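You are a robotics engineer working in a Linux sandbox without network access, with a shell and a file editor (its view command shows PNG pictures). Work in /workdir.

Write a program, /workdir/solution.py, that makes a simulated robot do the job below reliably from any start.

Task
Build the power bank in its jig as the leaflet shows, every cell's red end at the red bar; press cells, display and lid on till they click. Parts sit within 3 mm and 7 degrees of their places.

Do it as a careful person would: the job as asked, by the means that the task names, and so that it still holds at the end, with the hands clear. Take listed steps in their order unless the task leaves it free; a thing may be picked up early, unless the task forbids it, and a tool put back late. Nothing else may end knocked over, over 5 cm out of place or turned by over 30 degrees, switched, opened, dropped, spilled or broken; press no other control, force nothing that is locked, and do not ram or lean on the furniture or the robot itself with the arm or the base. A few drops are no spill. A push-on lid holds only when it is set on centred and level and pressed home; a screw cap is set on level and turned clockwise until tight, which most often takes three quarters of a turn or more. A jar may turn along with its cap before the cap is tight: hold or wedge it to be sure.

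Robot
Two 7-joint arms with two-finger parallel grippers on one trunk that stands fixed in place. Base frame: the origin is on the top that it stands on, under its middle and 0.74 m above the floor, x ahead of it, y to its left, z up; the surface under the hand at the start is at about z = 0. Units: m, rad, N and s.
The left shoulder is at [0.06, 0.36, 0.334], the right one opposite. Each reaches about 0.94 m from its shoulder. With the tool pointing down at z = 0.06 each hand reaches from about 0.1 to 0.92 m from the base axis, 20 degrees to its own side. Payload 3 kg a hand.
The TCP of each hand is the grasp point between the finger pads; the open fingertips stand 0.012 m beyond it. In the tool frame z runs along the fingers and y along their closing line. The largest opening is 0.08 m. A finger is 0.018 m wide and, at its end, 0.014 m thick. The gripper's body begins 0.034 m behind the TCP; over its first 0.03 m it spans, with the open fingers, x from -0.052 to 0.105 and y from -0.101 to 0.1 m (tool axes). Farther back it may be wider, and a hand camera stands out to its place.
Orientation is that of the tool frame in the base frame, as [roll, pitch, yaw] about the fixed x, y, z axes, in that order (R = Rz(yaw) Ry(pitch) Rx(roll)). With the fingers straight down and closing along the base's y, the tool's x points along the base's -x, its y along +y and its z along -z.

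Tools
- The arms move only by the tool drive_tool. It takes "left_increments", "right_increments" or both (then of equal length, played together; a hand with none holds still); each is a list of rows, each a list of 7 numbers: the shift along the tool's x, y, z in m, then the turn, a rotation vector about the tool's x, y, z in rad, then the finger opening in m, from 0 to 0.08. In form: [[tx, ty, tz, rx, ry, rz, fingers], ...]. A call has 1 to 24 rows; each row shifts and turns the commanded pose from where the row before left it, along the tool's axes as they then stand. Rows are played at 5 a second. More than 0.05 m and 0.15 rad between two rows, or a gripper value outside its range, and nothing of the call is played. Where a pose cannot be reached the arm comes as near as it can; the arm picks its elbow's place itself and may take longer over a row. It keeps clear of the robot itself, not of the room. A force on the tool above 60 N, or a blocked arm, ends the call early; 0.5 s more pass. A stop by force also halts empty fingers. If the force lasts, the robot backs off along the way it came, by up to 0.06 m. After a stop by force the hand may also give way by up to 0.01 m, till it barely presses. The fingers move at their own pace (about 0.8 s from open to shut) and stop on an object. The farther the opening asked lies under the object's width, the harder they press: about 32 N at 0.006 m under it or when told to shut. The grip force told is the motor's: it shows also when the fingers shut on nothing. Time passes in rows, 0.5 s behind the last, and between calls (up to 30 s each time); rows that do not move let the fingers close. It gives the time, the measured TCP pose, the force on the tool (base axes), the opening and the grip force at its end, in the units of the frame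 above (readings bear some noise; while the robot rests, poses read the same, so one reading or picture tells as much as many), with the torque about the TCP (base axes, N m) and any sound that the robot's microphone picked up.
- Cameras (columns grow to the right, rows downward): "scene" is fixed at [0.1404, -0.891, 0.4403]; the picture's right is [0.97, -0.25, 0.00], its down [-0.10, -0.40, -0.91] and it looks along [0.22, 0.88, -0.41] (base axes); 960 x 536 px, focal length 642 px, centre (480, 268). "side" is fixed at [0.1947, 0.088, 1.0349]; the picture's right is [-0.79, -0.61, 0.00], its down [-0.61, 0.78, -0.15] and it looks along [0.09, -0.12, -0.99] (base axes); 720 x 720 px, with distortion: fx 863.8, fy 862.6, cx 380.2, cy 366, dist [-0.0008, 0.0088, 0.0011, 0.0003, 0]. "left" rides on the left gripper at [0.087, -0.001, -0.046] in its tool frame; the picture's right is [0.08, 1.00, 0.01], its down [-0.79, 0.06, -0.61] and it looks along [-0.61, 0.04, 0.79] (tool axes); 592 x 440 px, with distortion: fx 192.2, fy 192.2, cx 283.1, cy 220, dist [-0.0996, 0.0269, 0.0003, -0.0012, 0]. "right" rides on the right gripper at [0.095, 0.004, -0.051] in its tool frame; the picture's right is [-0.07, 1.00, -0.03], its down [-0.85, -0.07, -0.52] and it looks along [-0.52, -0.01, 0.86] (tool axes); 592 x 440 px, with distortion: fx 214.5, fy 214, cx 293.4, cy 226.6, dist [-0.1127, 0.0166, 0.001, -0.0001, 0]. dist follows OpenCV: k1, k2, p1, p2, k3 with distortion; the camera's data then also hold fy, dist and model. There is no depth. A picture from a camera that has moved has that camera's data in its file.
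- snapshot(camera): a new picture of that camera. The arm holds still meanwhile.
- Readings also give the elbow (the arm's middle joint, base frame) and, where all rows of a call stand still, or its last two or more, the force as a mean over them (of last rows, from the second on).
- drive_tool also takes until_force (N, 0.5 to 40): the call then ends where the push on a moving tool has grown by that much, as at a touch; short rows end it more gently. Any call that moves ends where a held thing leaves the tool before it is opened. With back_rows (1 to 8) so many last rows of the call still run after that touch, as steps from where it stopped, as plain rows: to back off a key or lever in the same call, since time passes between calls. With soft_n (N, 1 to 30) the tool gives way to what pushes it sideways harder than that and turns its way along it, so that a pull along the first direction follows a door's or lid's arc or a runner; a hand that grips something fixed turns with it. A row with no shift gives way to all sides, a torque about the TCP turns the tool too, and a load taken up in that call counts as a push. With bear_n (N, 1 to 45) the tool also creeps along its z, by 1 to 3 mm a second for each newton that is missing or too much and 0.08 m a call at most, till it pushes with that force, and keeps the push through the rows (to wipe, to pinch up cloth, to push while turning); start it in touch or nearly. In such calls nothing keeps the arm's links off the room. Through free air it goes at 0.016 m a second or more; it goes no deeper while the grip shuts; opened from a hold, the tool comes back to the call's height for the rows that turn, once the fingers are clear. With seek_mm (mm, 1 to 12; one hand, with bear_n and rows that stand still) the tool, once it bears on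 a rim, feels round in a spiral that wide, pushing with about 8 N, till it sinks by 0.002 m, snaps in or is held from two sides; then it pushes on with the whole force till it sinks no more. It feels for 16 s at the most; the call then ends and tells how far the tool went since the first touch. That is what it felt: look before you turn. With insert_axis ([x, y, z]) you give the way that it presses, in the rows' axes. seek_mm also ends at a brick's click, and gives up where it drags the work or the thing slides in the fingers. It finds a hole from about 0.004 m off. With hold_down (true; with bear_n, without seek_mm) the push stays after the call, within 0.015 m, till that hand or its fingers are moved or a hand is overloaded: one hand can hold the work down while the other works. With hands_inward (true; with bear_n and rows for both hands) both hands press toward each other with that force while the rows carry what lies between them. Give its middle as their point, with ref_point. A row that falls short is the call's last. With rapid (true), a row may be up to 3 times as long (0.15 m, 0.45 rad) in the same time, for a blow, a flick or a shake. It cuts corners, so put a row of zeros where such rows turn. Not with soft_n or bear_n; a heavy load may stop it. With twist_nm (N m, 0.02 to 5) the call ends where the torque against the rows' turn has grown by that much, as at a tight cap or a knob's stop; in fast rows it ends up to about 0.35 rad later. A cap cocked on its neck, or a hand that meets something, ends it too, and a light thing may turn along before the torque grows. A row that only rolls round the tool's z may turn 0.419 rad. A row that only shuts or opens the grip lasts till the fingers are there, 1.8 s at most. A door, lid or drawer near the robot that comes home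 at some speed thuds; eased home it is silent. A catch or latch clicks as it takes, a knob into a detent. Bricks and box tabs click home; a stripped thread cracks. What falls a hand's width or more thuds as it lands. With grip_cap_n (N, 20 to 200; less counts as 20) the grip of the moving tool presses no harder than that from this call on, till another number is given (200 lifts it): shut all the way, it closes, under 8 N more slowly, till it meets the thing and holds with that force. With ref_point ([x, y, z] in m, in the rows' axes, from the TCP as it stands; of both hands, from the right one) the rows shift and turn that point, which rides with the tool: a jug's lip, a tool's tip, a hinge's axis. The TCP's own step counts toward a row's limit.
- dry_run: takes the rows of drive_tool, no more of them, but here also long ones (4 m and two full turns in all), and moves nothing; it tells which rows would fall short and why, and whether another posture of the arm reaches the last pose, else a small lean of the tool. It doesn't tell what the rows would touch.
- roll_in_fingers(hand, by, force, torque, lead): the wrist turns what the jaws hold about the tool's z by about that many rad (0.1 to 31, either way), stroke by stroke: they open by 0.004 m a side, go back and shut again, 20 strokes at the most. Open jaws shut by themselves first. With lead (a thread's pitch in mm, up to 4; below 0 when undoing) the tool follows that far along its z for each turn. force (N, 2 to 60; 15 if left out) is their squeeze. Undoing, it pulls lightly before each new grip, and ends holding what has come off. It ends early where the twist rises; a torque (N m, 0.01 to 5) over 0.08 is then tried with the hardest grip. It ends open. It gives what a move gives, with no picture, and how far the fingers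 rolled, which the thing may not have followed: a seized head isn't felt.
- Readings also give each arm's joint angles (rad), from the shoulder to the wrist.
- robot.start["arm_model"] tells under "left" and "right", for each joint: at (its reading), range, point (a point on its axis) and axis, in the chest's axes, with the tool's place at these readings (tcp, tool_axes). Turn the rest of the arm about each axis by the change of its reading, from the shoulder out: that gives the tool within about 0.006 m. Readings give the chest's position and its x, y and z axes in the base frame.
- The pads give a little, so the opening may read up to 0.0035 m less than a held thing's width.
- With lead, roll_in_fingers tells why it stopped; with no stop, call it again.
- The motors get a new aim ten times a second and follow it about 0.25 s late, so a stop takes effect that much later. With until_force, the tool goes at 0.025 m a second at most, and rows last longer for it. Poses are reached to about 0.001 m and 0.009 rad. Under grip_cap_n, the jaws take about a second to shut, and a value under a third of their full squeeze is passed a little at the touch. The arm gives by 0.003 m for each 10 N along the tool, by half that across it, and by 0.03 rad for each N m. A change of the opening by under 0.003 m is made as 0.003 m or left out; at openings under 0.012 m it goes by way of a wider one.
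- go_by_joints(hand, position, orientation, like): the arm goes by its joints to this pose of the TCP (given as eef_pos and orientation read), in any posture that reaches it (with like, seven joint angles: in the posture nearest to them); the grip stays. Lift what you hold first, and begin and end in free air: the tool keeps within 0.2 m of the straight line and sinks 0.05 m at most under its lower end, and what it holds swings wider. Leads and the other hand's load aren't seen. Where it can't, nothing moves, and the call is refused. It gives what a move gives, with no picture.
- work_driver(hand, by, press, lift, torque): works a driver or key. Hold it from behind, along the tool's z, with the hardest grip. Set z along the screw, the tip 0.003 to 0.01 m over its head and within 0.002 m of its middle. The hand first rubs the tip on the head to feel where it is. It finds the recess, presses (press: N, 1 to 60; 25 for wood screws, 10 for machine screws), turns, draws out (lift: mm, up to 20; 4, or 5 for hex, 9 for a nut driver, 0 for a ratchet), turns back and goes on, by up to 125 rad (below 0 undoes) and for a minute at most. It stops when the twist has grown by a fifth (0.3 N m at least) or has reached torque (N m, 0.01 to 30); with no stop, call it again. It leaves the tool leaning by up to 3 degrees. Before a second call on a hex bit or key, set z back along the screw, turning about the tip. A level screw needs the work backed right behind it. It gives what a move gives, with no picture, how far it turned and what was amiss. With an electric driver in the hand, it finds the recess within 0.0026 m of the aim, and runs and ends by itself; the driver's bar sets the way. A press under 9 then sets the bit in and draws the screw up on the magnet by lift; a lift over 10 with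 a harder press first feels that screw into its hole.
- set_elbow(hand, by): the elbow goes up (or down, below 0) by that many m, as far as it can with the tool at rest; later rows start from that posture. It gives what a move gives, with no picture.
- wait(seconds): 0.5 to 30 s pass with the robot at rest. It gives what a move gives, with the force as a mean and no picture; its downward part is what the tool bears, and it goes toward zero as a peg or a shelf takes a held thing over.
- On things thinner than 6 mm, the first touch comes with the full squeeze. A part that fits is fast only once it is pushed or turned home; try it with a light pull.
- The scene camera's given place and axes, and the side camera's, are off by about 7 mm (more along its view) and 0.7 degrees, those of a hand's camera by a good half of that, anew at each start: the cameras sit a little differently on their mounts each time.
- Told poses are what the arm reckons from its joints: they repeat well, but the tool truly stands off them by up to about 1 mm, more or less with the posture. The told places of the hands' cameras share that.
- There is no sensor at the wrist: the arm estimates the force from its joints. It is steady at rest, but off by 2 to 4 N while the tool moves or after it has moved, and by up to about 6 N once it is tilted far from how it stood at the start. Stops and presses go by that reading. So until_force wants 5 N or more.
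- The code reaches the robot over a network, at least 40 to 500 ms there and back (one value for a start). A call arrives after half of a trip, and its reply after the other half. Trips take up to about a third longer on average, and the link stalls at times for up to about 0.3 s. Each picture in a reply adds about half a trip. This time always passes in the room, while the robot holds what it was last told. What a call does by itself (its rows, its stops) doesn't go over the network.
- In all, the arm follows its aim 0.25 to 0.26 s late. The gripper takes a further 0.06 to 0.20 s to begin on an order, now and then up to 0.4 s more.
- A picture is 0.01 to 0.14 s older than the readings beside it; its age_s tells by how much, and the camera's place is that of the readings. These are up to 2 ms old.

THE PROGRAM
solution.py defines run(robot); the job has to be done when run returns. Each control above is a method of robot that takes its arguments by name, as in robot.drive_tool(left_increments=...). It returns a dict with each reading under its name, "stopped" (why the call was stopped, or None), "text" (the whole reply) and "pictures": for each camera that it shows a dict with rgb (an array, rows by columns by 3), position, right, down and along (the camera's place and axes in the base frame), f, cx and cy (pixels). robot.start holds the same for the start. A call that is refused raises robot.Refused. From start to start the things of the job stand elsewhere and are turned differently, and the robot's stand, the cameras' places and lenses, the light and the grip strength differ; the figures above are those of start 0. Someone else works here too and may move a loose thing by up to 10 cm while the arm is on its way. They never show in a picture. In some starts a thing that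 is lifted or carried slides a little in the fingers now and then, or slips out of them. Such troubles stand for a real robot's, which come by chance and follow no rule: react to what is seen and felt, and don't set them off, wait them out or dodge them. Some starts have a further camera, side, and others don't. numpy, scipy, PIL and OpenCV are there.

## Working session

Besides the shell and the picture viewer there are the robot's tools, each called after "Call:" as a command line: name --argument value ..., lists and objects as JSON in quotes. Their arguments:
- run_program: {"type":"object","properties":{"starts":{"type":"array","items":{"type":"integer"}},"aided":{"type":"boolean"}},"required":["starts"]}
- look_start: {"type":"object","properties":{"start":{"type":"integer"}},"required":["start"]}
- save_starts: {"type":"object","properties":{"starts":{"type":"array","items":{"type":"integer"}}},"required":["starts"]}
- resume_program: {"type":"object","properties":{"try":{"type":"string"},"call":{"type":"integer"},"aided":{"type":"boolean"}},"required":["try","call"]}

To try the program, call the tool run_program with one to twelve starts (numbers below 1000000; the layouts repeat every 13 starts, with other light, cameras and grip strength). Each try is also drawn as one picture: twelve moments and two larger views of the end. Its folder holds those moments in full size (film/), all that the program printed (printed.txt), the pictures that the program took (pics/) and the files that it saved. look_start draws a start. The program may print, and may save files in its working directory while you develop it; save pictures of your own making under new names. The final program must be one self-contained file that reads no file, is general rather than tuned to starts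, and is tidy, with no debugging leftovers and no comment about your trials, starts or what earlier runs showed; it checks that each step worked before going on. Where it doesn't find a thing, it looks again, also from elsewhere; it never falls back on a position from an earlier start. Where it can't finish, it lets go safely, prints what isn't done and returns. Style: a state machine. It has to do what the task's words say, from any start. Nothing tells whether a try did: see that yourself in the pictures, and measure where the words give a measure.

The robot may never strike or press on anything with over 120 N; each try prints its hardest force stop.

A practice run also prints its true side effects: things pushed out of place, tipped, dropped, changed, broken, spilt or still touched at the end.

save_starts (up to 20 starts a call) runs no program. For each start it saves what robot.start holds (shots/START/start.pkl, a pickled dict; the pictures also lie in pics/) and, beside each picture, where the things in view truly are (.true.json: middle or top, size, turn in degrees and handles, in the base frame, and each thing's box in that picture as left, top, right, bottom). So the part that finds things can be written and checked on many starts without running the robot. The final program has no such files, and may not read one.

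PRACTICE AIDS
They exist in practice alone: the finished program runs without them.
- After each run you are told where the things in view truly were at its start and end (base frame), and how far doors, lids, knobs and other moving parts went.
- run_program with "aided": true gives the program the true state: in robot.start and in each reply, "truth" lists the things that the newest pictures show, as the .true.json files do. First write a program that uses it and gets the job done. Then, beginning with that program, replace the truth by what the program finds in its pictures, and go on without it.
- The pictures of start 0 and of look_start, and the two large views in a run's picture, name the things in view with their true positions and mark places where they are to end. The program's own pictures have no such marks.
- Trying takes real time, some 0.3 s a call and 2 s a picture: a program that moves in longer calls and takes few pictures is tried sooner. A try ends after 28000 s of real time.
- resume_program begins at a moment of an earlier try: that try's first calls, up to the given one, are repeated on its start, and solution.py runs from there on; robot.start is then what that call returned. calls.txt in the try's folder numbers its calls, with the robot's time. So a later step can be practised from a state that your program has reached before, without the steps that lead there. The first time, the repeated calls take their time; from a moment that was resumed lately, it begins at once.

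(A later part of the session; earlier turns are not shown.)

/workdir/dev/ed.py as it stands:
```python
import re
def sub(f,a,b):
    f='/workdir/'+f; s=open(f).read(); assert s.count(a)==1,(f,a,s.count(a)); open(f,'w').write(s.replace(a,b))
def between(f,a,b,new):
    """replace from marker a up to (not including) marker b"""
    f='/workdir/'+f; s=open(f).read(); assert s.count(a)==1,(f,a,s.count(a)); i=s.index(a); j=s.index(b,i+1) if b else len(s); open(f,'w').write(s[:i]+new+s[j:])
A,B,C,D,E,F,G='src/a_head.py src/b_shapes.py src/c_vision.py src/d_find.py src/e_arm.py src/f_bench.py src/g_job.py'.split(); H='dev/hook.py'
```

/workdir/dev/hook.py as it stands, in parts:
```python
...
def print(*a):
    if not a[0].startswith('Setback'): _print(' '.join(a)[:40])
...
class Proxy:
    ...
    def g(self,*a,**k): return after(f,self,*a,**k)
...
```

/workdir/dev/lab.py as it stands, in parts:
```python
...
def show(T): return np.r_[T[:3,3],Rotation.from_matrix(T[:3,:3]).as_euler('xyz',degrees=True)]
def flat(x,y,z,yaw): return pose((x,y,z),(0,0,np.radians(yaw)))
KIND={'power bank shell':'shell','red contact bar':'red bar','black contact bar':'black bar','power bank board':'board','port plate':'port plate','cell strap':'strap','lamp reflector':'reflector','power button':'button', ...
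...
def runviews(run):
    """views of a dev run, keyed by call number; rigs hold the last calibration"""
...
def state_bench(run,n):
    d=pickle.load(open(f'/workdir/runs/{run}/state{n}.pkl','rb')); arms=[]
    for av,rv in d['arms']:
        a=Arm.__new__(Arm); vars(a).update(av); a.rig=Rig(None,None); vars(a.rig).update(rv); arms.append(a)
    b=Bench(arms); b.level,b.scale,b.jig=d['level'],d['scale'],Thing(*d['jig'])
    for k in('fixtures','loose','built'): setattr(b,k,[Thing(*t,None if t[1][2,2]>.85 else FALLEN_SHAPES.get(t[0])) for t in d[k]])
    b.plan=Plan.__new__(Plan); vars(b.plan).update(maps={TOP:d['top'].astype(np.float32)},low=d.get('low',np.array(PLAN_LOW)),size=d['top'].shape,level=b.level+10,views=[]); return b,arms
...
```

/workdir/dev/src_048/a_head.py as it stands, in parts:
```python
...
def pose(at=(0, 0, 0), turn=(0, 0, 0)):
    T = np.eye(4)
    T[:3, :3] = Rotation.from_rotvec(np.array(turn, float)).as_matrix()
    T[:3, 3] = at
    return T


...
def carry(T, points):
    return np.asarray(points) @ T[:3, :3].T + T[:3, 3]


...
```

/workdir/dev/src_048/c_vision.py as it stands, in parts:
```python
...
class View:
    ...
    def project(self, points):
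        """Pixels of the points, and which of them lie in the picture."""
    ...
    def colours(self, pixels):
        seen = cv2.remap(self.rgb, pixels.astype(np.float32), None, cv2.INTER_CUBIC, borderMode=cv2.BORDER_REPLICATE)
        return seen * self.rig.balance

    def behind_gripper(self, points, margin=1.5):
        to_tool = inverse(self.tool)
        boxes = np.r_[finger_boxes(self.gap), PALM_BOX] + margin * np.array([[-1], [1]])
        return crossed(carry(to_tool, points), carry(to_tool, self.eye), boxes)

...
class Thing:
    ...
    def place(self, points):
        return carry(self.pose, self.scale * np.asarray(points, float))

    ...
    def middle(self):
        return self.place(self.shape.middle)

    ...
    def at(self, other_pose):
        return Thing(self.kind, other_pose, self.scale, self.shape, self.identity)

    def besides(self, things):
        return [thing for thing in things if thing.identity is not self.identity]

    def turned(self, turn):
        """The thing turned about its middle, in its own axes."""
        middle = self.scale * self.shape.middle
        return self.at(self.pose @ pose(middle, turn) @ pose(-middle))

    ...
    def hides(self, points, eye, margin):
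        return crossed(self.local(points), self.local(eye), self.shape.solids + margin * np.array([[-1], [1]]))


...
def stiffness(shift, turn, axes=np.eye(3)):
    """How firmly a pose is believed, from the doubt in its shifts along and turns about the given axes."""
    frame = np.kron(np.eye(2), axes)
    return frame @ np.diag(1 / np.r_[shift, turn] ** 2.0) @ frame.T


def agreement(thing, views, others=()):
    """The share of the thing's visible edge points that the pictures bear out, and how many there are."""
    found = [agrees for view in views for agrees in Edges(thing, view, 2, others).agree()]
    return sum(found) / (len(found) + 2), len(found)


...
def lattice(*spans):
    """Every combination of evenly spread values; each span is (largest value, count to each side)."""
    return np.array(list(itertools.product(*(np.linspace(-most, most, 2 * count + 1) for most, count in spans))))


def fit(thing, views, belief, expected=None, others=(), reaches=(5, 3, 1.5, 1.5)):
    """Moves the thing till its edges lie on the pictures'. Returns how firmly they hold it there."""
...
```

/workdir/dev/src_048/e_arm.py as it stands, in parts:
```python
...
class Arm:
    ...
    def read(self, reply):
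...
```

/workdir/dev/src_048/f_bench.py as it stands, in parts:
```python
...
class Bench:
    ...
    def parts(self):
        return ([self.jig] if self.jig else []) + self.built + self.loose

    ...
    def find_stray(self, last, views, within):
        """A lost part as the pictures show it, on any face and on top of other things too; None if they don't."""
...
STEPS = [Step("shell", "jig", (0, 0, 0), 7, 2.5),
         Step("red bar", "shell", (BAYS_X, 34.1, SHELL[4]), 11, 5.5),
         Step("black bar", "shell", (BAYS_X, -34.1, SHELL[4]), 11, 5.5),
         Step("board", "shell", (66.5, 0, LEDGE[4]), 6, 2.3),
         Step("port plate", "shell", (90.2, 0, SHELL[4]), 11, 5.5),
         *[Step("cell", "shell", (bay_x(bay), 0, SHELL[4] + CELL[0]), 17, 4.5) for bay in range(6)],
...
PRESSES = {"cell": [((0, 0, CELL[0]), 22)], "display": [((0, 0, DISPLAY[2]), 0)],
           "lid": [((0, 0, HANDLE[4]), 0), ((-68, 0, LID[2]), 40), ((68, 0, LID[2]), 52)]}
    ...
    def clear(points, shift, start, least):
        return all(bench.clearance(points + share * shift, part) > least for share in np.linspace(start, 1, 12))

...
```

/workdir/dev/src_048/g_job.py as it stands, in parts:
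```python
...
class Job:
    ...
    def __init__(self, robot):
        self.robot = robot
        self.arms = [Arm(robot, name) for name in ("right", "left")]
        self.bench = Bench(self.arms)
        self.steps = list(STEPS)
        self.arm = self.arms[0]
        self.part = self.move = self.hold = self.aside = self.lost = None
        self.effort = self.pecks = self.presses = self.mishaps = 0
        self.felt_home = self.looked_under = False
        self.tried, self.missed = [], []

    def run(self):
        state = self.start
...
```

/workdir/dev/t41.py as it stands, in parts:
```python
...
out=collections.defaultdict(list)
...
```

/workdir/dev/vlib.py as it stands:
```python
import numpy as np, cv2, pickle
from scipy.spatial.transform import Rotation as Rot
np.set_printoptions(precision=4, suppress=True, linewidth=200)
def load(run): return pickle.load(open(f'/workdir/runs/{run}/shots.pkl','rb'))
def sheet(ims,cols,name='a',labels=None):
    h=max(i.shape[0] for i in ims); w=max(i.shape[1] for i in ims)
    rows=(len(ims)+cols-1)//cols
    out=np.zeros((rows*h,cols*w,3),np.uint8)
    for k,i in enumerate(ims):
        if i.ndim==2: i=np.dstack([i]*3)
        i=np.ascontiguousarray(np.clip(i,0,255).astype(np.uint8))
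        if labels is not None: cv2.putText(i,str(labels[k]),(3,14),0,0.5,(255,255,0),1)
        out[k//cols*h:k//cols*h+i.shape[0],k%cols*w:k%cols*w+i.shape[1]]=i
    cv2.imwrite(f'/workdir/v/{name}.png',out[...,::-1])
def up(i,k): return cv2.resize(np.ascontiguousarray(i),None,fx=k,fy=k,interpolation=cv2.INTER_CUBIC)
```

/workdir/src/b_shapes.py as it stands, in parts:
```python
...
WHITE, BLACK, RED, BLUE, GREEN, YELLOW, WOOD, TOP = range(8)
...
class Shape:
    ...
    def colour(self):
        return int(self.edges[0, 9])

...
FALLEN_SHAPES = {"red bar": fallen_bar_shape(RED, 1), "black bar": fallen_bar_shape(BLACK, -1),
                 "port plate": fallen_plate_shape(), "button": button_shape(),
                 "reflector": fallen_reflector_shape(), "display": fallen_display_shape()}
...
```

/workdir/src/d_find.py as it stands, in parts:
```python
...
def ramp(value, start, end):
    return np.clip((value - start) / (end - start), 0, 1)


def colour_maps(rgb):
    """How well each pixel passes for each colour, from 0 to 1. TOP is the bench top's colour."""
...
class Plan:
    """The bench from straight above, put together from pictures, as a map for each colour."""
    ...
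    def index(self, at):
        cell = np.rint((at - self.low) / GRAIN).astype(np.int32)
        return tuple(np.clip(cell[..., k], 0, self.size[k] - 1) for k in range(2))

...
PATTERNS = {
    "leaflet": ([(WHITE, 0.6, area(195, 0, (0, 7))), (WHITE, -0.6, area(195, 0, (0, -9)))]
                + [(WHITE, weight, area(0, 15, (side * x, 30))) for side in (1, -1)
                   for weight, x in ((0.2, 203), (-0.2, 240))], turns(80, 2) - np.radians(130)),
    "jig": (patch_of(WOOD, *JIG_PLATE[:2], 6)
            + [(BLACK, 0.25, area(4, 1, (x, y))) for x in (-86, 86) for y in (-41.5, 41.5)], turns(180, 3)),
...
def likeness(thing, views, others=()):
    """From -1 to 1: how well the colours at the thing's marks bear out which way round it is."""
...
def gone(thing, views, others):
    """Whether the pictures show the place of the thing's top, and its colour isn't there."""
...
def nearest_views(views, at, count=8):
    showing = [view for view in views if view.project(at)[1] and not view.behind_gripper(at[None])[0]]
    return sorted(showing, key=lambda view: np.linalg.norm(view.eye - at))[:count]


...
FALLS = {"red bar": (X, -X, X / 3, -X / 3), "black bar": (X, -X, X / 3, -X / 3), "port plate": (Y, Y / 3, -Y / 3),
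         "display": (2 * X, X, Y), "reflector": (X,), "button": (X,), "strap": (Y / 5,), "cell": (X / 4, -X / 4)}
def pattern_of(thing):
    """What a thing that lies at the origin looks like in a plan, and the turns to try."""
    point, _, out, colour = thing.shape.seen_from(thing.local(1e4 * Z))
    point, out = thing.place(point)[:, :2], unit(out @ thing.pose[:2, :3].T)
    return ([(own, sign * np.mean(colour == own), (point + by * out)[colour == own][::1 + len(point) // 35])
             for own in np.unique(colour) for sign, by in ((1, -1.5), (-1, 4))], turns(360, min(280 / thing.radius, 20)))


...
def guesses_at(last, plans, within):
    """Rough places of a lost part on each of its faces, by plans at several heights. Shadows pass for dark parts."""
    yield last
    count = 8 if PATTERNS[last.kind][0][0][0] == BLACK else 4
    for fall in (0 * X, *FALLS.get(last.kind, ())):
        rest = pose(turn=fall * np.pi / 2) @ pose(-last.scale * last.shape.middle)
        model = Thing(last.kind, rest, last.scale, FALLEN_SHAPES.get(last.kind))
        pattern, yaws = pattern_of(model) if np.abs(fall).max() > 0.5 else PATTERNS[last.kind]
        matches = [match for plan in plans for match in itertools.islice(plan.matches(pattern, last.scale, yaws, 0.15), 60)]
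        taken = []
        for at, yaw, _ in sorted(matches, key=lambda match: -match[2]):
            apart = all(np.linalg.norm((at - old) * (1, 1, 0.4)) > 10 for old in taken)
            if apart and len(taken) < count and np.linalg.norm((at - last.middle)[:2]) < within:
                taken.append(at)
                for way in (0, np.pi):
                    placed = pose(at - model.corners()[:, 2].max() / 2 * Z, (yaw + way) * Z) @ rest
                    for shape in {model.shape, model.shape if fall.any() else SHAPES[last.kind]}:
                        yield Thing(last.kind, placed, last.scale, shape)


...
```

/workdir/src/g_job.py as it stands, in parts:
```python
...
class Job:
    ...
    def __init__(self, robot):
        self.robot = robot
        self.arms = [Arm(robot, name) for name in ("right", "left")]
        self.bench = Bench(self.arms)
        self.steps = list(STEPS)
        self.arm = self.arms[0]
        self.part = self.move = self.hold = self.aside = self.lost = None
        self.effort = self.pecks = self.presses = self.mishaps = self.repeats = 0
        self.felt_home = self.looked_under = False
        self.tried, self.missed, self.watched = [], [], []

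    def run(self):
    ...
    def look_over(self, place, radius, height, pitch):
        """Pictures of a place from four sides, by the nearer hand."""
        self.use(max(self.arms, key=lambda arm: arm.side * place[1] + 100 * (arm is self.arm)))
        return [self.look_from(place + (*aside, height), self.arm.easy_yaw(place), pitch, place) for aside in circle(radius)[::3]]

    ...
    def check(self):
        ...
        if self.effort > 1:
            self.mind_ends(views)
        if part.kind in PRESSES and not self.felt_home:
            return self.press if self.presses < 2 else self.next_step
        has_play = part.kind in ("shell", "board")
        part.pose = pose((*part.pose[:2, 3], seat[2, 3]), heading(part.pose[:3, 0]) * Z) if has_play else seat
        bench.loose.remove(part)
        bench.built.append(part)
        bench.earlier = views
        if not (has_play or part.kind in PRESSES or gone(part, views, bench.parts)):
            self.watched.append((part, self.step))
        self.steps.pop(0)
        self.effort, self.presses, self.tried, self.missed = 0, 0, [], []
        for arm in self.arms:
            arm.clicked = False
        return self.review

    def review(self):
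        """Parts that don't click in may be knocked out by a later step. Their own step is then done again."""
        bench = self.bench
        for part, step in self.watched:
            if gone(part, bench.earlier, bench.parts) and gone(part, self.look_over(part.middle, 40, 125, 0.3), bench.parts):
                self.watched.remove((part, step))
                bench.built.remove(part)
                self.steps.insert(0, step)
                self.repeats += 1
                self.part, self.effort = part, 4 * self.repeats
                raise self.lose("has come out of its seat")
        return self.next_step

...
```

View /workdir/v/a.png

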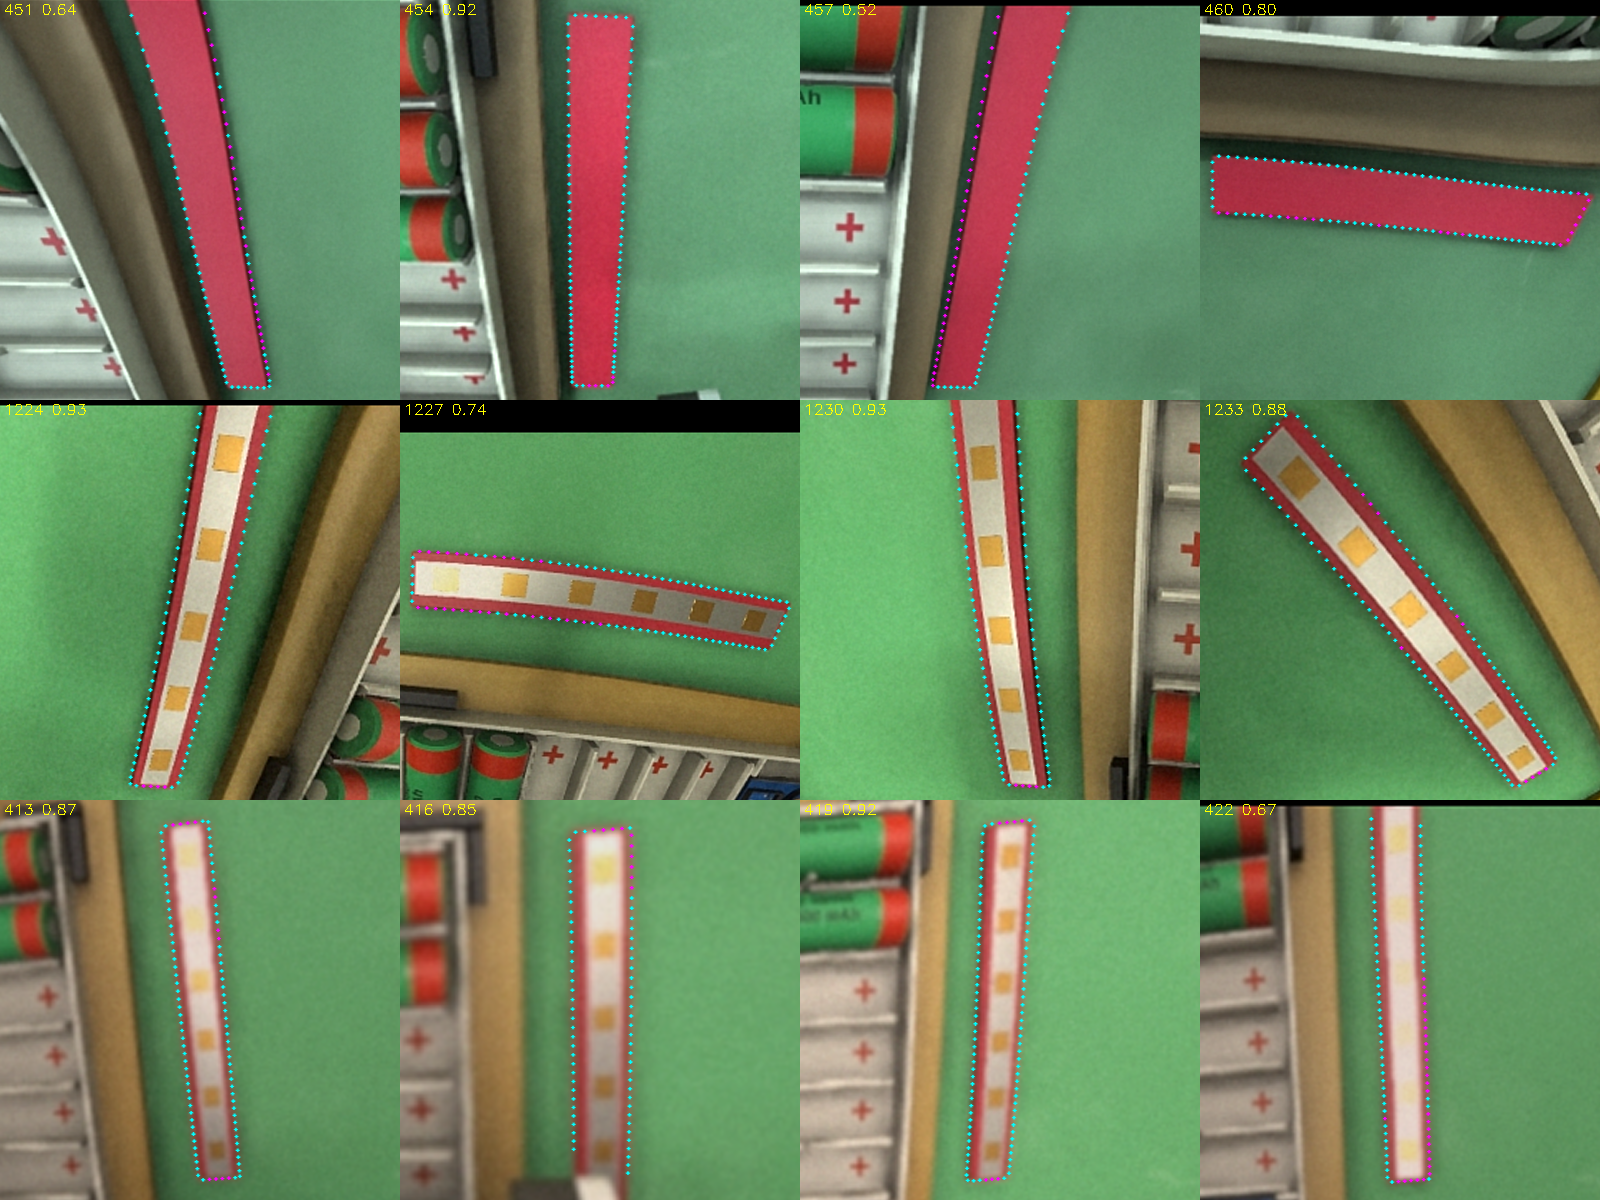

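```bash
cd /workdir/dev; python - <<'E'
exec(open('ed.py').read())
sub(G,'''        bench.earlier = views
        if not (has_play or part.kind in PRESSES or gone(part, views, bench.parts)):
            self.watched.append((part, self.step))
''','''        if not (has_play or part.kind in PRESSES or gone(part, views, bench.parts)):
            self.watched[part] = self.step, bench.earlier
        bench.earlier = views
''')
sub(G,'''        for part, step in self.watched:
            if gone(part, bench.earlier, bench.parts) and gone(part, self.look_over(part.middle, 40, 125, 0.3), bench.parts):
                self.watched.remove((part, step))
''','''        for part in self.watched:
            if gone(part, bench.earlier, bench.parts) and gone(part, self.look_over(part.middle, 40, 125, 0.3), bench.parts):
                step, bench.earlier = self.watched.pop(part)
''')
sub(G,'''        self.tried, self.missed, self.watched = [], [], []
''','''        self.tried, self.missed = [], []
        self.watched = {}   # for each built part that may come out again: its step, and the jig's pictures from before it
''')
E
cat > t116.py <<'E'
exec(open('lab.py').read())
def val(thing,views,others):
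    x, y, top = thing.shape.high
    points = thing.place(lattice((0.55 * x, 4), (0.55 * y, 4), (0, 0)) + (top - 0.5) * Z)
    play, votes = lattice((1, 1), (1, 1), (0, 0)) @ thing.pose[:3, :3].T, [np.ones((9,2))] * 8
    for view in views:
        shows = view.project(points)[1] & ~view.behind_gripper(points, 3)
        for other in thing.besides(others):
            shows &= ~other.hides(points, view.eye, 0.3)
        rgb=view.colours(view.project(points[:, None] + play)[0]); m=colour_maps(rgb)
        votes += list(np.stack([m[BLACK],m[BLACK]*ramp(np.ptp(rgb,axis=-1),40,20)],-1)[shows])
    return np.mean(votes, 0).max(0)
import collections; P=collections.defaultdict(list)
for run in sorted(glob.glob('/workdir/runs/03[67]_*/views.pkl')+glob.glob('/workdir/runs/053_*/views.pkl')):
    run=run.split('/')[-2]; V,rigs=runviews(run); ns=list(V.S); prev=0
    for n in sorted((int(f.split('state')[-1][:-4]) for f in glob.glob(f'/workdir/runs/{run}/state*.pkl'))):
        b,_=state_bench(run,n)
        if len(b.built)<=prev: continue
        prev=len(b.built); W=[V[m] for m in [m for m in ns if m<=n][-2:]]
        for st in (STEPS[2],STEPS[4]):
            t=next((t for t in b.built if t.kind==st.kind),None); there=t is not None and not(run=='053_start185' and prev>11 and st is STEPS[4])
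            t=t or Thing(st.kind,b.built[0].pose@pose(b.scale*np.array(st.at)),b.scale); P[st.kind,there].append(val(t,W,b.parts))
        V.clear()
for k in P: print(k,len(P[k]),np.percentile(P[k],[0,2,10,50,90,100],axis=0).T)
E
python t116.py
cat > t117.py <<'E'
exec(open('lab.py').read())
for run,n0,n1 in (('053_start184',439,451),('053_start190',413,1224),('053_start187',468,None)):
    V,_=runviews(run); st=sorted(int(f.split('state')[-1][:-4]) for f in glob.glob(f'/workdir/runs/{run}/state*.pkl')); b,_=state_bench(run,max(n for n in st if n<n0))
    four=lambda n0:[V[n] for n in [n for n in V.S if n>=n0][:4]]
    last=Thing('red bar',b.built[0].pose@pose(b.scale*np.array(STEPS[1].at)),b.scale); t=b.find_stray(last,four(n0),190)
    print(run,[(x['centre'],x['yaw'],x['tilt']) for x in four(n0)[0].s['truth'] if 'red contact' in x['name']],t and (t.middle,show(t.pose)[3:]))
    if n1: t=b.find_stray(t,four(n1),25); print('   ',t and (t.middle,show(t.pose)[3:],agreement(t,four(n1))))
E
python t117.py
```

```text
('black bar', False) 28 [[0.05 0.07 0.08 0.14 0.27 0.31]
 [0.05 0.07 0.08 0.14 0.27 0.31]]
('port plate', False) 61 [[0.08 0.09 0.14 0.31 0.53 1.  ]
 [0.05 0.06 0.07 0.22 0.45 1.  ]]
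('black bar', True) 186 [[0.5  0.55 0.64 0.79 0.91 1.  ]
 [0.5  0.54 0.63 0.79 0.91 1.  ]]
('port plate', True) 153 [[0.76 0.83 0.87 0.98 1.   1.  ]
 [0.76 0.83 0.87 0.98 1.   1.  ]]
053_start184 [([0.397, 0.053, -0.002], -95.0, 90)] (array([396.49,  53.31,   0.16]), array([ 76.71,  -0.  , -94.63]))
    (array([396.72,  53.45,  -2.15]), array([ 90.  ,  -0.  , -94.64]), (np.float64(0.7560321715817694), 371))
053_start190 [([0.41, -0.05, -0.003], -93.0, 90)] NoneTraceback (most recent call last):
  File "/workdir/dev/t117.py", line 7, in <module>
    if n1: t=b.find_stray(t,four(n1),25); print('   ',t and (t.middle,show(t.pose)[3:],agreement(t,four(n1))))
             ~~~~~~~~~~~~^^^^^^^^^^^^^^^
  File "/workdir/src/f_bench.py", line 147, in find_stray
    self.blank_known(plan, [thing for thing in self.parts if thing.kind == last.kind])
                                                                           ^^^^^^^^^
AttributeError: 'NoneType' object has no attribute 'kind'
```

```bash
cd /workdir/dev; sed -n '/^def border/,/^def sightings/p' ../src/d_find.py; cat > t118.py <<'E'
exec(open('lab.py').read())
run='053_start190'; V,_=runviews(run); st=sorted(int(f.split('state')[-1][:-4]) for f in glob.glob(f'/workdir/runs/{run}/state*.pkl')); b,_=state_bench(run,max(n for n in st if n<413))
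four=lambda n0:[V[n] for n in [n for n in V.S if n>=n0][:4]]
last=Thing('red bar',b.built[0].pose@pose(b.scale*np.array(STEPS[1].at)),b.scale)
for n0 in (413,802):
    plans=[Plan(four(n0),b.level+h) for h in (5,15,25,35)]
    print(n0,[(*g.middle.round().astype(int).tolist(),int(show(g.pose)[3])) for g in list(guesses_at(last,plans,190))[::2]])
    for f in FALLS['red bar']:
        rest=pose(turn=f*np.pi/2)@pose(-last.scale*last.shape.middle); pat,yaws=pattern_of(Thing('red bar',rest,last.scale,FALLEN_SHAPES['red bar']))
        print('  ',f,[(c,round(w,2),round(float(plans[0].maps[c][plans[0].index(carry(flat(410,-50.3,0,-93),np.c_[b.scale*p,0*p[:,0]])[:,:2])].mean()),2)) for c,w,p in pat])
E
python t118.py
```

```text
def border(x, y, beyond=0):
    """Points along the sides of a rectangle of these half sizes, or so far beyond them."""
    return np.array([point for side in (1, -1) for s in np.linspace(-0.9, 0.9, 5)
                     for point in ((side * (x + beyond), s * y), (s * x, side * (y + beyond)))])


def circle(radius):
    turns = np.arange(12) * np.pi / 6
    return radius * np.c_[np.cos(turns), np.sin(turns)]


def patch_of(colour, x, y, inset):
    inner = max(x - inset, 0), max(y - inset, 0)
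    return [(colour, 1, border(*inner)), (colour, -1, border(*inner, 2 * inset))]


def turns(stop, step):
    return np.radians(np.arange(0, stop, step))


# What each thing looks like in a plan, as (colour, weight, points), and the turns that are tried.
PATTERNS = {
    "leaflet": ([(WHITE, 0.6, area(195, 0, (0, 7))), (WHITE, -0.6, area(195, 0, (0, -9)))]
                + [(WHITE, weight, area(0, 15, (side * x, 30))) for side in (1, -1)
                   for weight, x in ((0.2, 203), (-0.2, 240))], turns(80, 2) - np.radians(130)),
    "jig": (patch_of(WOOD, *JIG_PLATE[:2], 6)
            + [(BLACK, 0.25, area(4, 1, (x, y))) for x in (-86, 86) for y in (-41.5, 41.5)], turns(180, 3)),
    "lid": (patch_of(BLUE, *LID[:2], 6) + [(BLUE, -0.4, area(30, 0))], turns(180, 4)),
    "shell": (patch_of(WHITE, *SHELL[:2], 5), turns(180, 4)),
    "board": ([(BLUE, 0.7, area(8, 20, (-9, 2))), (WHITE, 0.3, area(3, 10, (12, -9))), (BLUE, -1, border(25, 31))],
              turns(360, 8)),
    "strap": (patch_of(RED, *STRAP[:2], 4), turns(180, 4)),
    "cell": ([(RED, 0.5, area(5, 1, (0, 27))), (RED, -0.4, border(10, 5, 5) + (0, 27)), (TOP, 0.15, area(4, 22, (0, -6))),
              (GREEN, 0.45, area(4, 22, (0, -6))), (GREEN, -0.4, border(13, 37))], turns(360, 5)),
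    "red bar": (patch_of(RED, *BAR[:2], 5), turns(180, 2)),
    "black bar": (patch_of(BLACK, *BAR[:2], 5), turns(180, 2)),
    "port plate": (patch_of(BLACK, *PLATE[:2], 5) + [(TOP, -0.4, area(0, PLATE[1] - 5))], turns(180, 4)),
    "display": ([(BLACK, 0.3, area(3, 8)), (WHITE, -0.5, area(3, 8)), (WHITE, 0.7, border(6.6, 12.5)),
                 (WHITE, -0.7, border(6.6, 12.5, 5))], turns(180, 9)),
    "reflector": ([(WHITE, 1, circle(4)), (WHITE, -1, circle(11)), (BLUE, -0.3, circle(11))], turns(1, 1)),
    "button": ([(RED, 1, circle(2.5)), (RED, -1, circle(9)), (WHITE, -0.3, circle(9))], turns(1, 1)),
}
TWO_WAYS = ("jig", "lid", "shell", "red bar", "black bar", "port plate")    # a plan doesn't tell their ends apart
HALF_TURN = pose(turn=np.pi * Z)


def likeness(thing, views, others=()):
    """From -1 to 1: how well the colours at the thing's marks bear out which way round it is."""
    marks, votes = thing.shape.marks, []
    points = thing.place(marks[:, :3])
    for view in views if len(marks) else ():
        pixels, shows = view.project(points)
        shows &= (dot(marks[:, 3:6], unit(thing.local(view.eye) - marks[:, :3])) > 0.3) & ~view.behind_gripper(points)
        for other in thing.besides(others) if shows.any() else ():
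            shows &= ~other.hides(points, view.eye, 0.3)
        maps = colour_maps(view.colours(pixels[None]))
        votes += [marks[i, 7] * (2 * maps[marks[i, 6]][0, i] - 1) for i in np.flatnonzero(shows)]
    return sum(votes) / (len(votes) + 1)


def gone(thing, views, others):
    """Whether the pictures show the place of the thing's top, and its colour isn't there."""
    x, y, top = thing.shape.high
    points = thing.place(lattice((0.55 * x, 4), (0.55 * y, 4), (0, 0)) + (top - 0.5) * Z)
    play, votes = lattice((1, 1), (1, 1), (0, 0)) @ thing.pose[:3, :3].T, [np.ones(9)] * 8
    for view in views:
        shows = view.project(points)[1] & ~view.behind_gripper(points, 3)
        for other in thing.besides(others):
            shows &= ~other.hides(points, view.eye, 0.3)
        votes += list(colour_maps(view.colours(view.project(points[:, None] + play)[0]))[thing.shape.colour][shows])
    return np.mean(votes, 0).max() < 0.3


def nearest_views(views, at, count=8):
    showing = [view for view in views if view.project(at)[1] and not view.behind_gripper(at[None])[0]]
    return sorted(showing, key=lambda view: np.linalg.norm(view.eye - at))[:count]


def levelled(thing, slight=3.6):
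    """The thing's pose without a turn that doesn't show or a tilt that is too slight to be real."""
    axes = thing.pose[:3, :3]
    if thing.kind == "cell":
        across = unit(np.cross(axes[:, 1], Z))
        axes = np.c_[across, axes[:, 1], np.cross(across, axes[:, 1])]
    elif thing.kind in ROUND and abs(axes[2, 2]) < 0.85:
        across = unit(np.cross(axes[:, 2], Z))
        axes = np.c_[np.cross(across, axes[:, 2]), across, axes[:, 2]]
    up = axes[2].copy()
    size, top = thing.shape.size, np.abs(up).argmax()
    up[(np.abs(up) * np.hypot(size, size[top]) < slight) & (np.arange(3) != top)] = 0
    axes = pose(turn=turn_between(axes @ up, Z))[:3, :3] @ axes
    return pose(thing.middle, Rotation.from_matrix(axes).as_rotvec()) @ pose(-thing.scale * thing.shape.middle)


def settle(thing, views, others=()):
    """Levels a fitted thing, unless the pictures plainly show that it is a little tilted."""
    tilted, thing.pose = thing.at(levelled(thing, 0)), levelled(thing)
    fit(thing, views, stiffness((3, 3, 3), (1e-4, 1e-4, 0.1)), others=others, reaches=(1.5, 1.5))
    if agreement(tilted, views, others)[0] > agreement(thing, views, others)[0] + 0.2:
        thing.pose = tilted.pose


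def best_fit(guesses, views, others=(), tilt=0.1):
    """Fits rough guesses of one thing to the pictures. Returns the best one and its agreement."""
    rated = []
    for thing in guesses:
        near = nearest_views(views, thing.middle)
        if near:
            reaches = (8, 5, 3, 1.5, 1.5) if thing.radius > 90 else (3, 2, 1.5, 1.5)
            if thing.radius <= 90:
                slide(thing, near[:6], lattice((6, 4), (6, 4), (6, 3), (0, 0), (0, 0), (0, 0)), others)
            fit(thing, near, stiffness((6, 6, 6), (tilt, tilt, 0.1)), others=others, reaches=reaches)
            share = agreement(thing, near, others)[0]
            rated.append((share + 0.5 * likeness(thing, views, others), share, thing))
    _, share, thing = max(rated, key=lambda entry: entry[0], default=(0, 0, guesses[0]))
    return thing, share


def sightings(kind, plan, scales, level, others=(), tries=6):
413 [(361, -47, 15, 0), (404, -37, -4, 0), (404, -37, -4, 0), (544, -88, 16, 0), (544, -88, 16, 0), (359, -17, -4, 0), (359, -17, -4, 0), (352, -17, 16, 0), (352, -17, 16, 0), (538, -114, 10, -90), (530, -73, 30, -90), (542, -66, 10, -90), (355, -87, 10, -90), (404, -37, -4, 29), (544, -88, 16, 29), (359, -17, -4, 30), (352, -17, 16, 30), (404, -37, -4, -29), (544, -88, 16, -29), (359, -17, -4, -30), (352, -17, 16, -30)]
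   [1. 0. 0.] [(np.int64(2), np.float64(1.0), 0.05), (np.int64(2), np.float64(-1.0), 0.0)]
   [-1. -0. -0.] [(np.int64(0), np.float64(0.43), 0.87), (np.int64(0), np.float64(-0.43), 0.2), (np.int64(2), np.float64(0.46), 0.05), (np.int64(2), np.float64(-0.46), 0.0), (np.int64(5), np.float64(0.11), 0.0), (np.int64(5), np.float64(-0.11), 0.0)]
   [0.33 0.   0.  ] [(np.int64(2), np.float64(1.0), 0.0), (np.int64(2), np.float64(-1.0), 0.0)]
   [-0.33 -0.   -0.  ] [(np.int64(0), np.float64(0.42), 0.95), (np.int64(0), np.float64(-0.42), 0.23), (np.int64(2), np.float64(0.47), 0.0), (np.int64(2), np.float64(-0.47), 0.0), (np.int64(5), np.float64(0.11), 0.0), (np.int64(5), np.float64(-0.11), 0.0)]
802 [(361, -47, 15, 0), (218, -103, -4, 0), (218, -103, -4, 0), (227, -71, 6, 0), (227, -71, 6, 0), (227, -109, 16, 0), (227, -109, 16, 0), (404, -45, -4, 0), (404, -45, -4, 0), (218, -112, 0, 90), (221, -71, 0, 90), (224, -103, 10, 90), (227, -61, 10, 90), (410, -54, 0, -90), (538, -115, 10, -90), (413, -6, 0, -90), (541, -84, 10, -90), (218, -103, -4, 30), (227, -71, 6, 30), (227, -109, 16, 30), (404, -45, -4, 29), (218, -103, -4, -30), (227, -71, 6, -30), (227, -109, 16, -30), (404, -45, -4, -29)]
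   [1. 0. 0.] [(np.int64(2), np.float64(1.0), 0.3), (np.int64(2), np.float64(-1.0), 0.0)]
   [-1. -0. -0.] [(np.int64(0), np.float64(0.43), 0.76), (np.int64(0), np.float64(-0.43), 0.13), (np.int64(2), np.float64(0.46), 0.34), (np.int64(2), np.float64(-0.46), 0.0), (np.int64(5), np.float64(0.11), 0.15), (np.int64(5), np.float64(-0.11), 0.0)]
   [0.33 0.   0.  ] [(np.int64(2), np.float64(1.0), 0.0), (np.int64(2), np.float64(-1.0), 0.0)]
   [-0.33 -0.   -0.  ] [(np.int64(0), np.float64(0.42), 0.9), (np.int64(0), np.float64(-0.42), 0.02), (np.int64(2), np.float64(0.47), 0.0), (np.int64(2), np.float64(-0.47), 0.0), (np.int64(5), np.float64(0.11), 0.15), (np.int64(5), np.float64(-0.11), 0.0)]
```

```bash
cd /workdir/dev; python - <<'E'
exec(open('ed.py').read())
sub(D,'''    """Whether the pictures show the place of the thing's top, and its colour isn't there."""''','''    """Whether the pictures show the place of the thing's top without its colour. The port plate's slot is dark too."""''')
sub(D,'.max() < 0.3\n','.max() < (0.65 if thing.kind == "port plate" else 0.35)\n')
sub(D,'by plans at several heights. Shadows pass for dark parts."""','by plans at several heights. Much passes for a dark or thin part."""')
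sub(D,'count = 8 if PATTERNS[last.kind][0][0][0] == BLACK else 4','count = 8 if last.kind in ("red bar", "black bar", "port plate", "display") else 4')
E
cat >> t117.py <<'E'
    for W in (four(n0),four(n1 or n0)):
        u=t.at(t.pose); w=t.turned(np.pi*Y)
        for a in (u,w): fit(a,W,stiffness((2,2,2),(1e-4,1e-4,.1)),others=b.parts,reaches=(2,1.5,1.5))
        print('      kept/flipped',likeness(u,W),[round(agreement(a,W,b.parts)[0],2) for a in (u,w)])
E
python t117.py; grep -E "stray red|take|sides check" ../runs/053_start187/log.txt | cut -c1-130
```

```text
053_start184 [([0.397, 0.053, -0.002], -95.0, 90)] (array([396.49,  53.3 ,   0.17]), array([ 76.67,  -0.  , -94.63]))
    (array([396.73,  53.45,  -2.14]), array([ 90.  ,  -0.  , -94.64]), (np.float64(0.7560321715817694), 371))
      kept/flipped 0.9907407407407407 [np.float64(0.81), np.float64(0.81)]
      kept/flipped 0.9908256880733946 [np.float64(0.74), np.float64(0.75)]
053_start190 [([0.41, -0.05, -0.003], -93.0, 90)] (array([409.95, -49.98,  -3.39]), array([-90.  ,  -0.  , -93.42]))
    (array([409.55, -49.64,  -2.96]), array([-90.  ,  -0.  , -93.42]), (np.float64(0.8385481852315394), 797))
      kept/flipped 0.9887915599011929 [np.float64(0.9), np.float64(0.79)]
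      kept/flipped 0.9908256880733946 [np.float64(0.84), np.float64(0.45)]
053_start187 [([0.372, 0.041, -0.007], -93.0, 90)] (array([371.86,  41.27,  -6.53]), array([-90.  ,  -0.  , -92.91]))
      kept/flipped 0.9908256880733946 [np.float64(0.89), np.float64(0.76)]
      kept/flipped 0.9908256880733946 [np.float64(0.89), np.float64(0.76)]
    stray red bar [468] within 190: None None TRUE [372.  41.  -7.] 90 30s
    stray red bar [488] within inf: None None TRUE [372.  41.  -7.] 90 27s
    stray red bar [579] within 190: [ 293.32 -202.21   -2.33] tilt 180 share 0.49 TRUE [372.  41.  -7.] 90 11s
    stray red bar [591] within 25: None None TRUE [372.  41.  -7.] 90 10s
    stray red bar [579] within 190: None None TRUE [372.  41.  -7.] 90 11s
    stray red bar [666] within 190: None None TRUE [372.  41.  -7.] 90 17s
    stray red bar [689] within inf: [364.69  39.46   4.4 ] tilt 0 share 0.52 TRUE [372.  41.  -7.] 90 16s
    stray red bar [733] within 25: [375.    40.89   0.84] tilt 29 share 0.46 TRUE [372.  41.  -7.] 90 22s
    stray red bar [757] within 190: None None TRUE [372.  41.  -7.] 90 18s
    stray red bar [771] within inf: None None TRUE [372.  41.  -7.] 90 28s
    stray red bar [819] within inf: [372.5   41.11  -6.59] tilt 90 share 0.86 TRUE [372.  41.  -7.] 90 31s
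    stray red bar [863] within 25: [372.    41.19  -7.09] tilt 90 share 0.47 TRUE [372.  41.  -7.] 90 31s
    take right grip 2 at 0 cost 7.5 [382.32 -16.79 139.44   0.68   0.68  -0.     0.26]
    taken [-0.07 -0.   -0.17 -0.    0.04  0.  ] gap 1.6 [-0.6  2.5  1.2]
    sides check red bar [ 0.86  0.5   0.9  -0.52]
    sides check lid [0.85 0.   0.53 0.  ]
```

```bash
cd /workdir/dev; cat > t119.py <<'E'
exec(open('lab.py').read())
# flat bars in old runs: agreement of the true way up vs. end for end
for f in sorted(glob.glob('/workdir/runs/0[125]*/views.pkl')):
    run=f.split('/')[-2]
    try: V,_=runviews(run)
    except Exception as e: continue
    ns=list(V.S); done=0; i=0; out=[]
    while i<len(ns)-3 and done<5:
        grp=ns[i:i+4]; i+=1
        if not all(V.S[n]['state'].startswith('search') for n in grp): continue
        for x in V.S[grp[0]]['truth'] or []:
            if 'contact' in x['name'] and 80<x['tilt']<100:
                W=[V[n] for n in grp]; k=KIND[x['name']]; sc=W[0].things[0].scale; O=[t for t in W[0].things if t.kind!=k]; R=[]
                for s in (1,-1):
                    t=Thing(k,pose(1000*np.array(x['centre']),np.radians(x['yaw'])*Z)@pose(turn=s*np.pi/2*X)@pose(-sc*8.5*Z),sc,FALLEN_SHAPES[k]); R.append((likeness(t,W,O),t))
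                l,t=max(R,key=lambda r:r[0]); u=t.turned(np.pi*Y)
                if len(nearest_views(W,t.middle))<3: continue
                for a in (t,u): fit(a,W,stiffness((2,2,2),(.05,.05,.1)),others=O,reaches=(3,2,1.5,1.5))
                up=t.pose[2,1]*(1 if k=='red bar' else -1)<0
                out.append(f"{k[0]}{'C' if up else 'b'} {agreement(t,W,O)[0]:.2f}/{agreement(u,W,O)[0]:.2f}"); done+=1; i+=3
        V.clear()
    if out: print(run,*out)
E
python t119.py
```

```text
018_start30 rb 1.00/1.00
018_start38 rb 0.70/0.69
020_start60 bC 0.88/0.74
026_start93 rb 0.91/0.92 rb 0.87/0.86
027_start89 rb 0.92/0.92 rb 0.95/0.95 rb 0.92/0.89 rb 0.92/0.91 rb 0.97/0.97
028_start89 rb 0.94/0.94 rb 0.96/0.95 rb 0.93/0.93 rb 0.93/0.94 rb 0.94/0.95
053_start184 rb 0.85/0.85 rb 0.76/0.75 rb 0.71/0.71 rb 0.68/0.68 rb 0.72/0.71
053_start187 rC 0.89/0.94 rC 0.94/0.90 rC 0.91/0.86 rC 0.90/0.82 rC 0.92/0.92
053_start190 rC 0.90/0.76 rC 0.93/0.82 rC 0.93/0.86 rC 0.93/0.91 rC 0.95/0.84
```

```bash
cd /workdir && cat mk.sh && ./mk.sh final && cp solution.py dev/final_054.py && rm -rf dev/src_054 && cp -r src dev/src_054 && wc solution.py && python -c "import solution; print(solution.run)" && python -m pyflakes solution.py 2>&1 | head; grep -n -i -E "open\(|pickle|truth|debug|trial|start [0-9]|imwrite|np\.save" solution.py | head -20; diff dev/final_048.py solution.py
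```

```text
#!/bin/bash
# ./mk.sh [until] [resume state file]   -> dev solution;   ./mk.sh final -> clean solution
cd /workdir
if [ "$1" = final ]; then cat src/*.py > solution.py; else cat src/*.py dev/hook.py > solution.py; echo "UNTIL=${1:-99}; RESUME='$2'" >> solution.py; [ -n "$3" ] && cat $3 >> solution.py; fi
python -c "exec(open('solution.py').read())" && wc -l solution.py
2510 solution.py
  2510  16194 129322 solution.py
<function run at 0x7fd1fe26fba0>
python3.13: No module named pyflakes
196a197,200
>     @property
>     def colour(self):
>         return int(self.edges[0, 9])
> 
1068a1073,1085
> def gone(thing, views, others):
>     """Whether the pictures show the place of the thing's top without its colour. The port plate's slot is dark too."""
>     x, y, top = thing.shape.high
>     points = thing.place(lattice((0.55 * x, 4), (0.55 * y, 4), (0, 0)) + (top - 0.5) * Z)
>     play, votes = lattice((1, 1), (1, 1), (0, 0)) @ thing.pose[:3, :3].T, [np.ones(9)] * 8
>     for view in views:
>         shows = view.project(points)[1] & ~view.behind_gripper(points, 3)
>         for other in thing.besides(others):
>             shows &= ~other.hides(points, view.eye, 0.3)
>         votes += list(colour_maps(view.colours(view.project(points[:, None] + play)[0]))[thing.shape.colour][shows])
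>     return np.mean(votes, 0).max() < (0.65 if thing.kind == "port plate" else 0.35)
> 
> 
1184c1201
<     """Rough places of a lost part on each of its faces, by plans at several heights. Shadows pass for dark parts."""
---
>     """Rough places of a lost part on each of its faces, by plans at several heights. Much passes for a dark or thin part."""
1186c1203
<     count = 8 if PATTERNS[last.kind][0][0][0] == BLACK else 4
---
>     count = 8 if last.kind in ("red bar", "black bar", "port plate", "display") else 4
1860c1877
<         self.effort = self.pecks = self.presses = self.mishaps = 0
---
>         self.effort = self.pecks = self.presses = self.mishaps = self.repeats = 0
1862a1880
>         self.watched = {}   # for each built part that may come out again: its step, and the jig's pictures from before it
2377a2396,2397
>                 if part.kind == "cell" and self.move.grip.across @ Y:   # fingers that sink beside the bars lift them out
>                     arm.drive(raised(arm.aim, arm.pose[2, 3] + 1.2 - arm.aim[2, 3]))
2432a2453,2454
>         if not (has_play or part.kind in PRESSES or gone(part, views, bench.parts)):
>             self.watched[part] = self.step, bench.earlier
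2437a2460,2472
>         return self.review
> 
>     def review(self):
>         """Parts that don't click in may be knocked out by a later step. Their own step is then done again."""
>         bench = self.bench
>         for part in self.watched:
>             if gone(part, bench.earlier, bench.parts) and gone(part, self.look_over(part.middle, 40, 125, 0.3), bench.parts):
>                 step, bench.earlier = self.watched.pop(part)
>                 bench.built.remove(part)
>                 self.steps.insert(0, step)
>                 self.repeats += 1
>                 self.part, self.effort = part, 4 * self.repeats
>                 raise self.lose("has come out of its seat")
```

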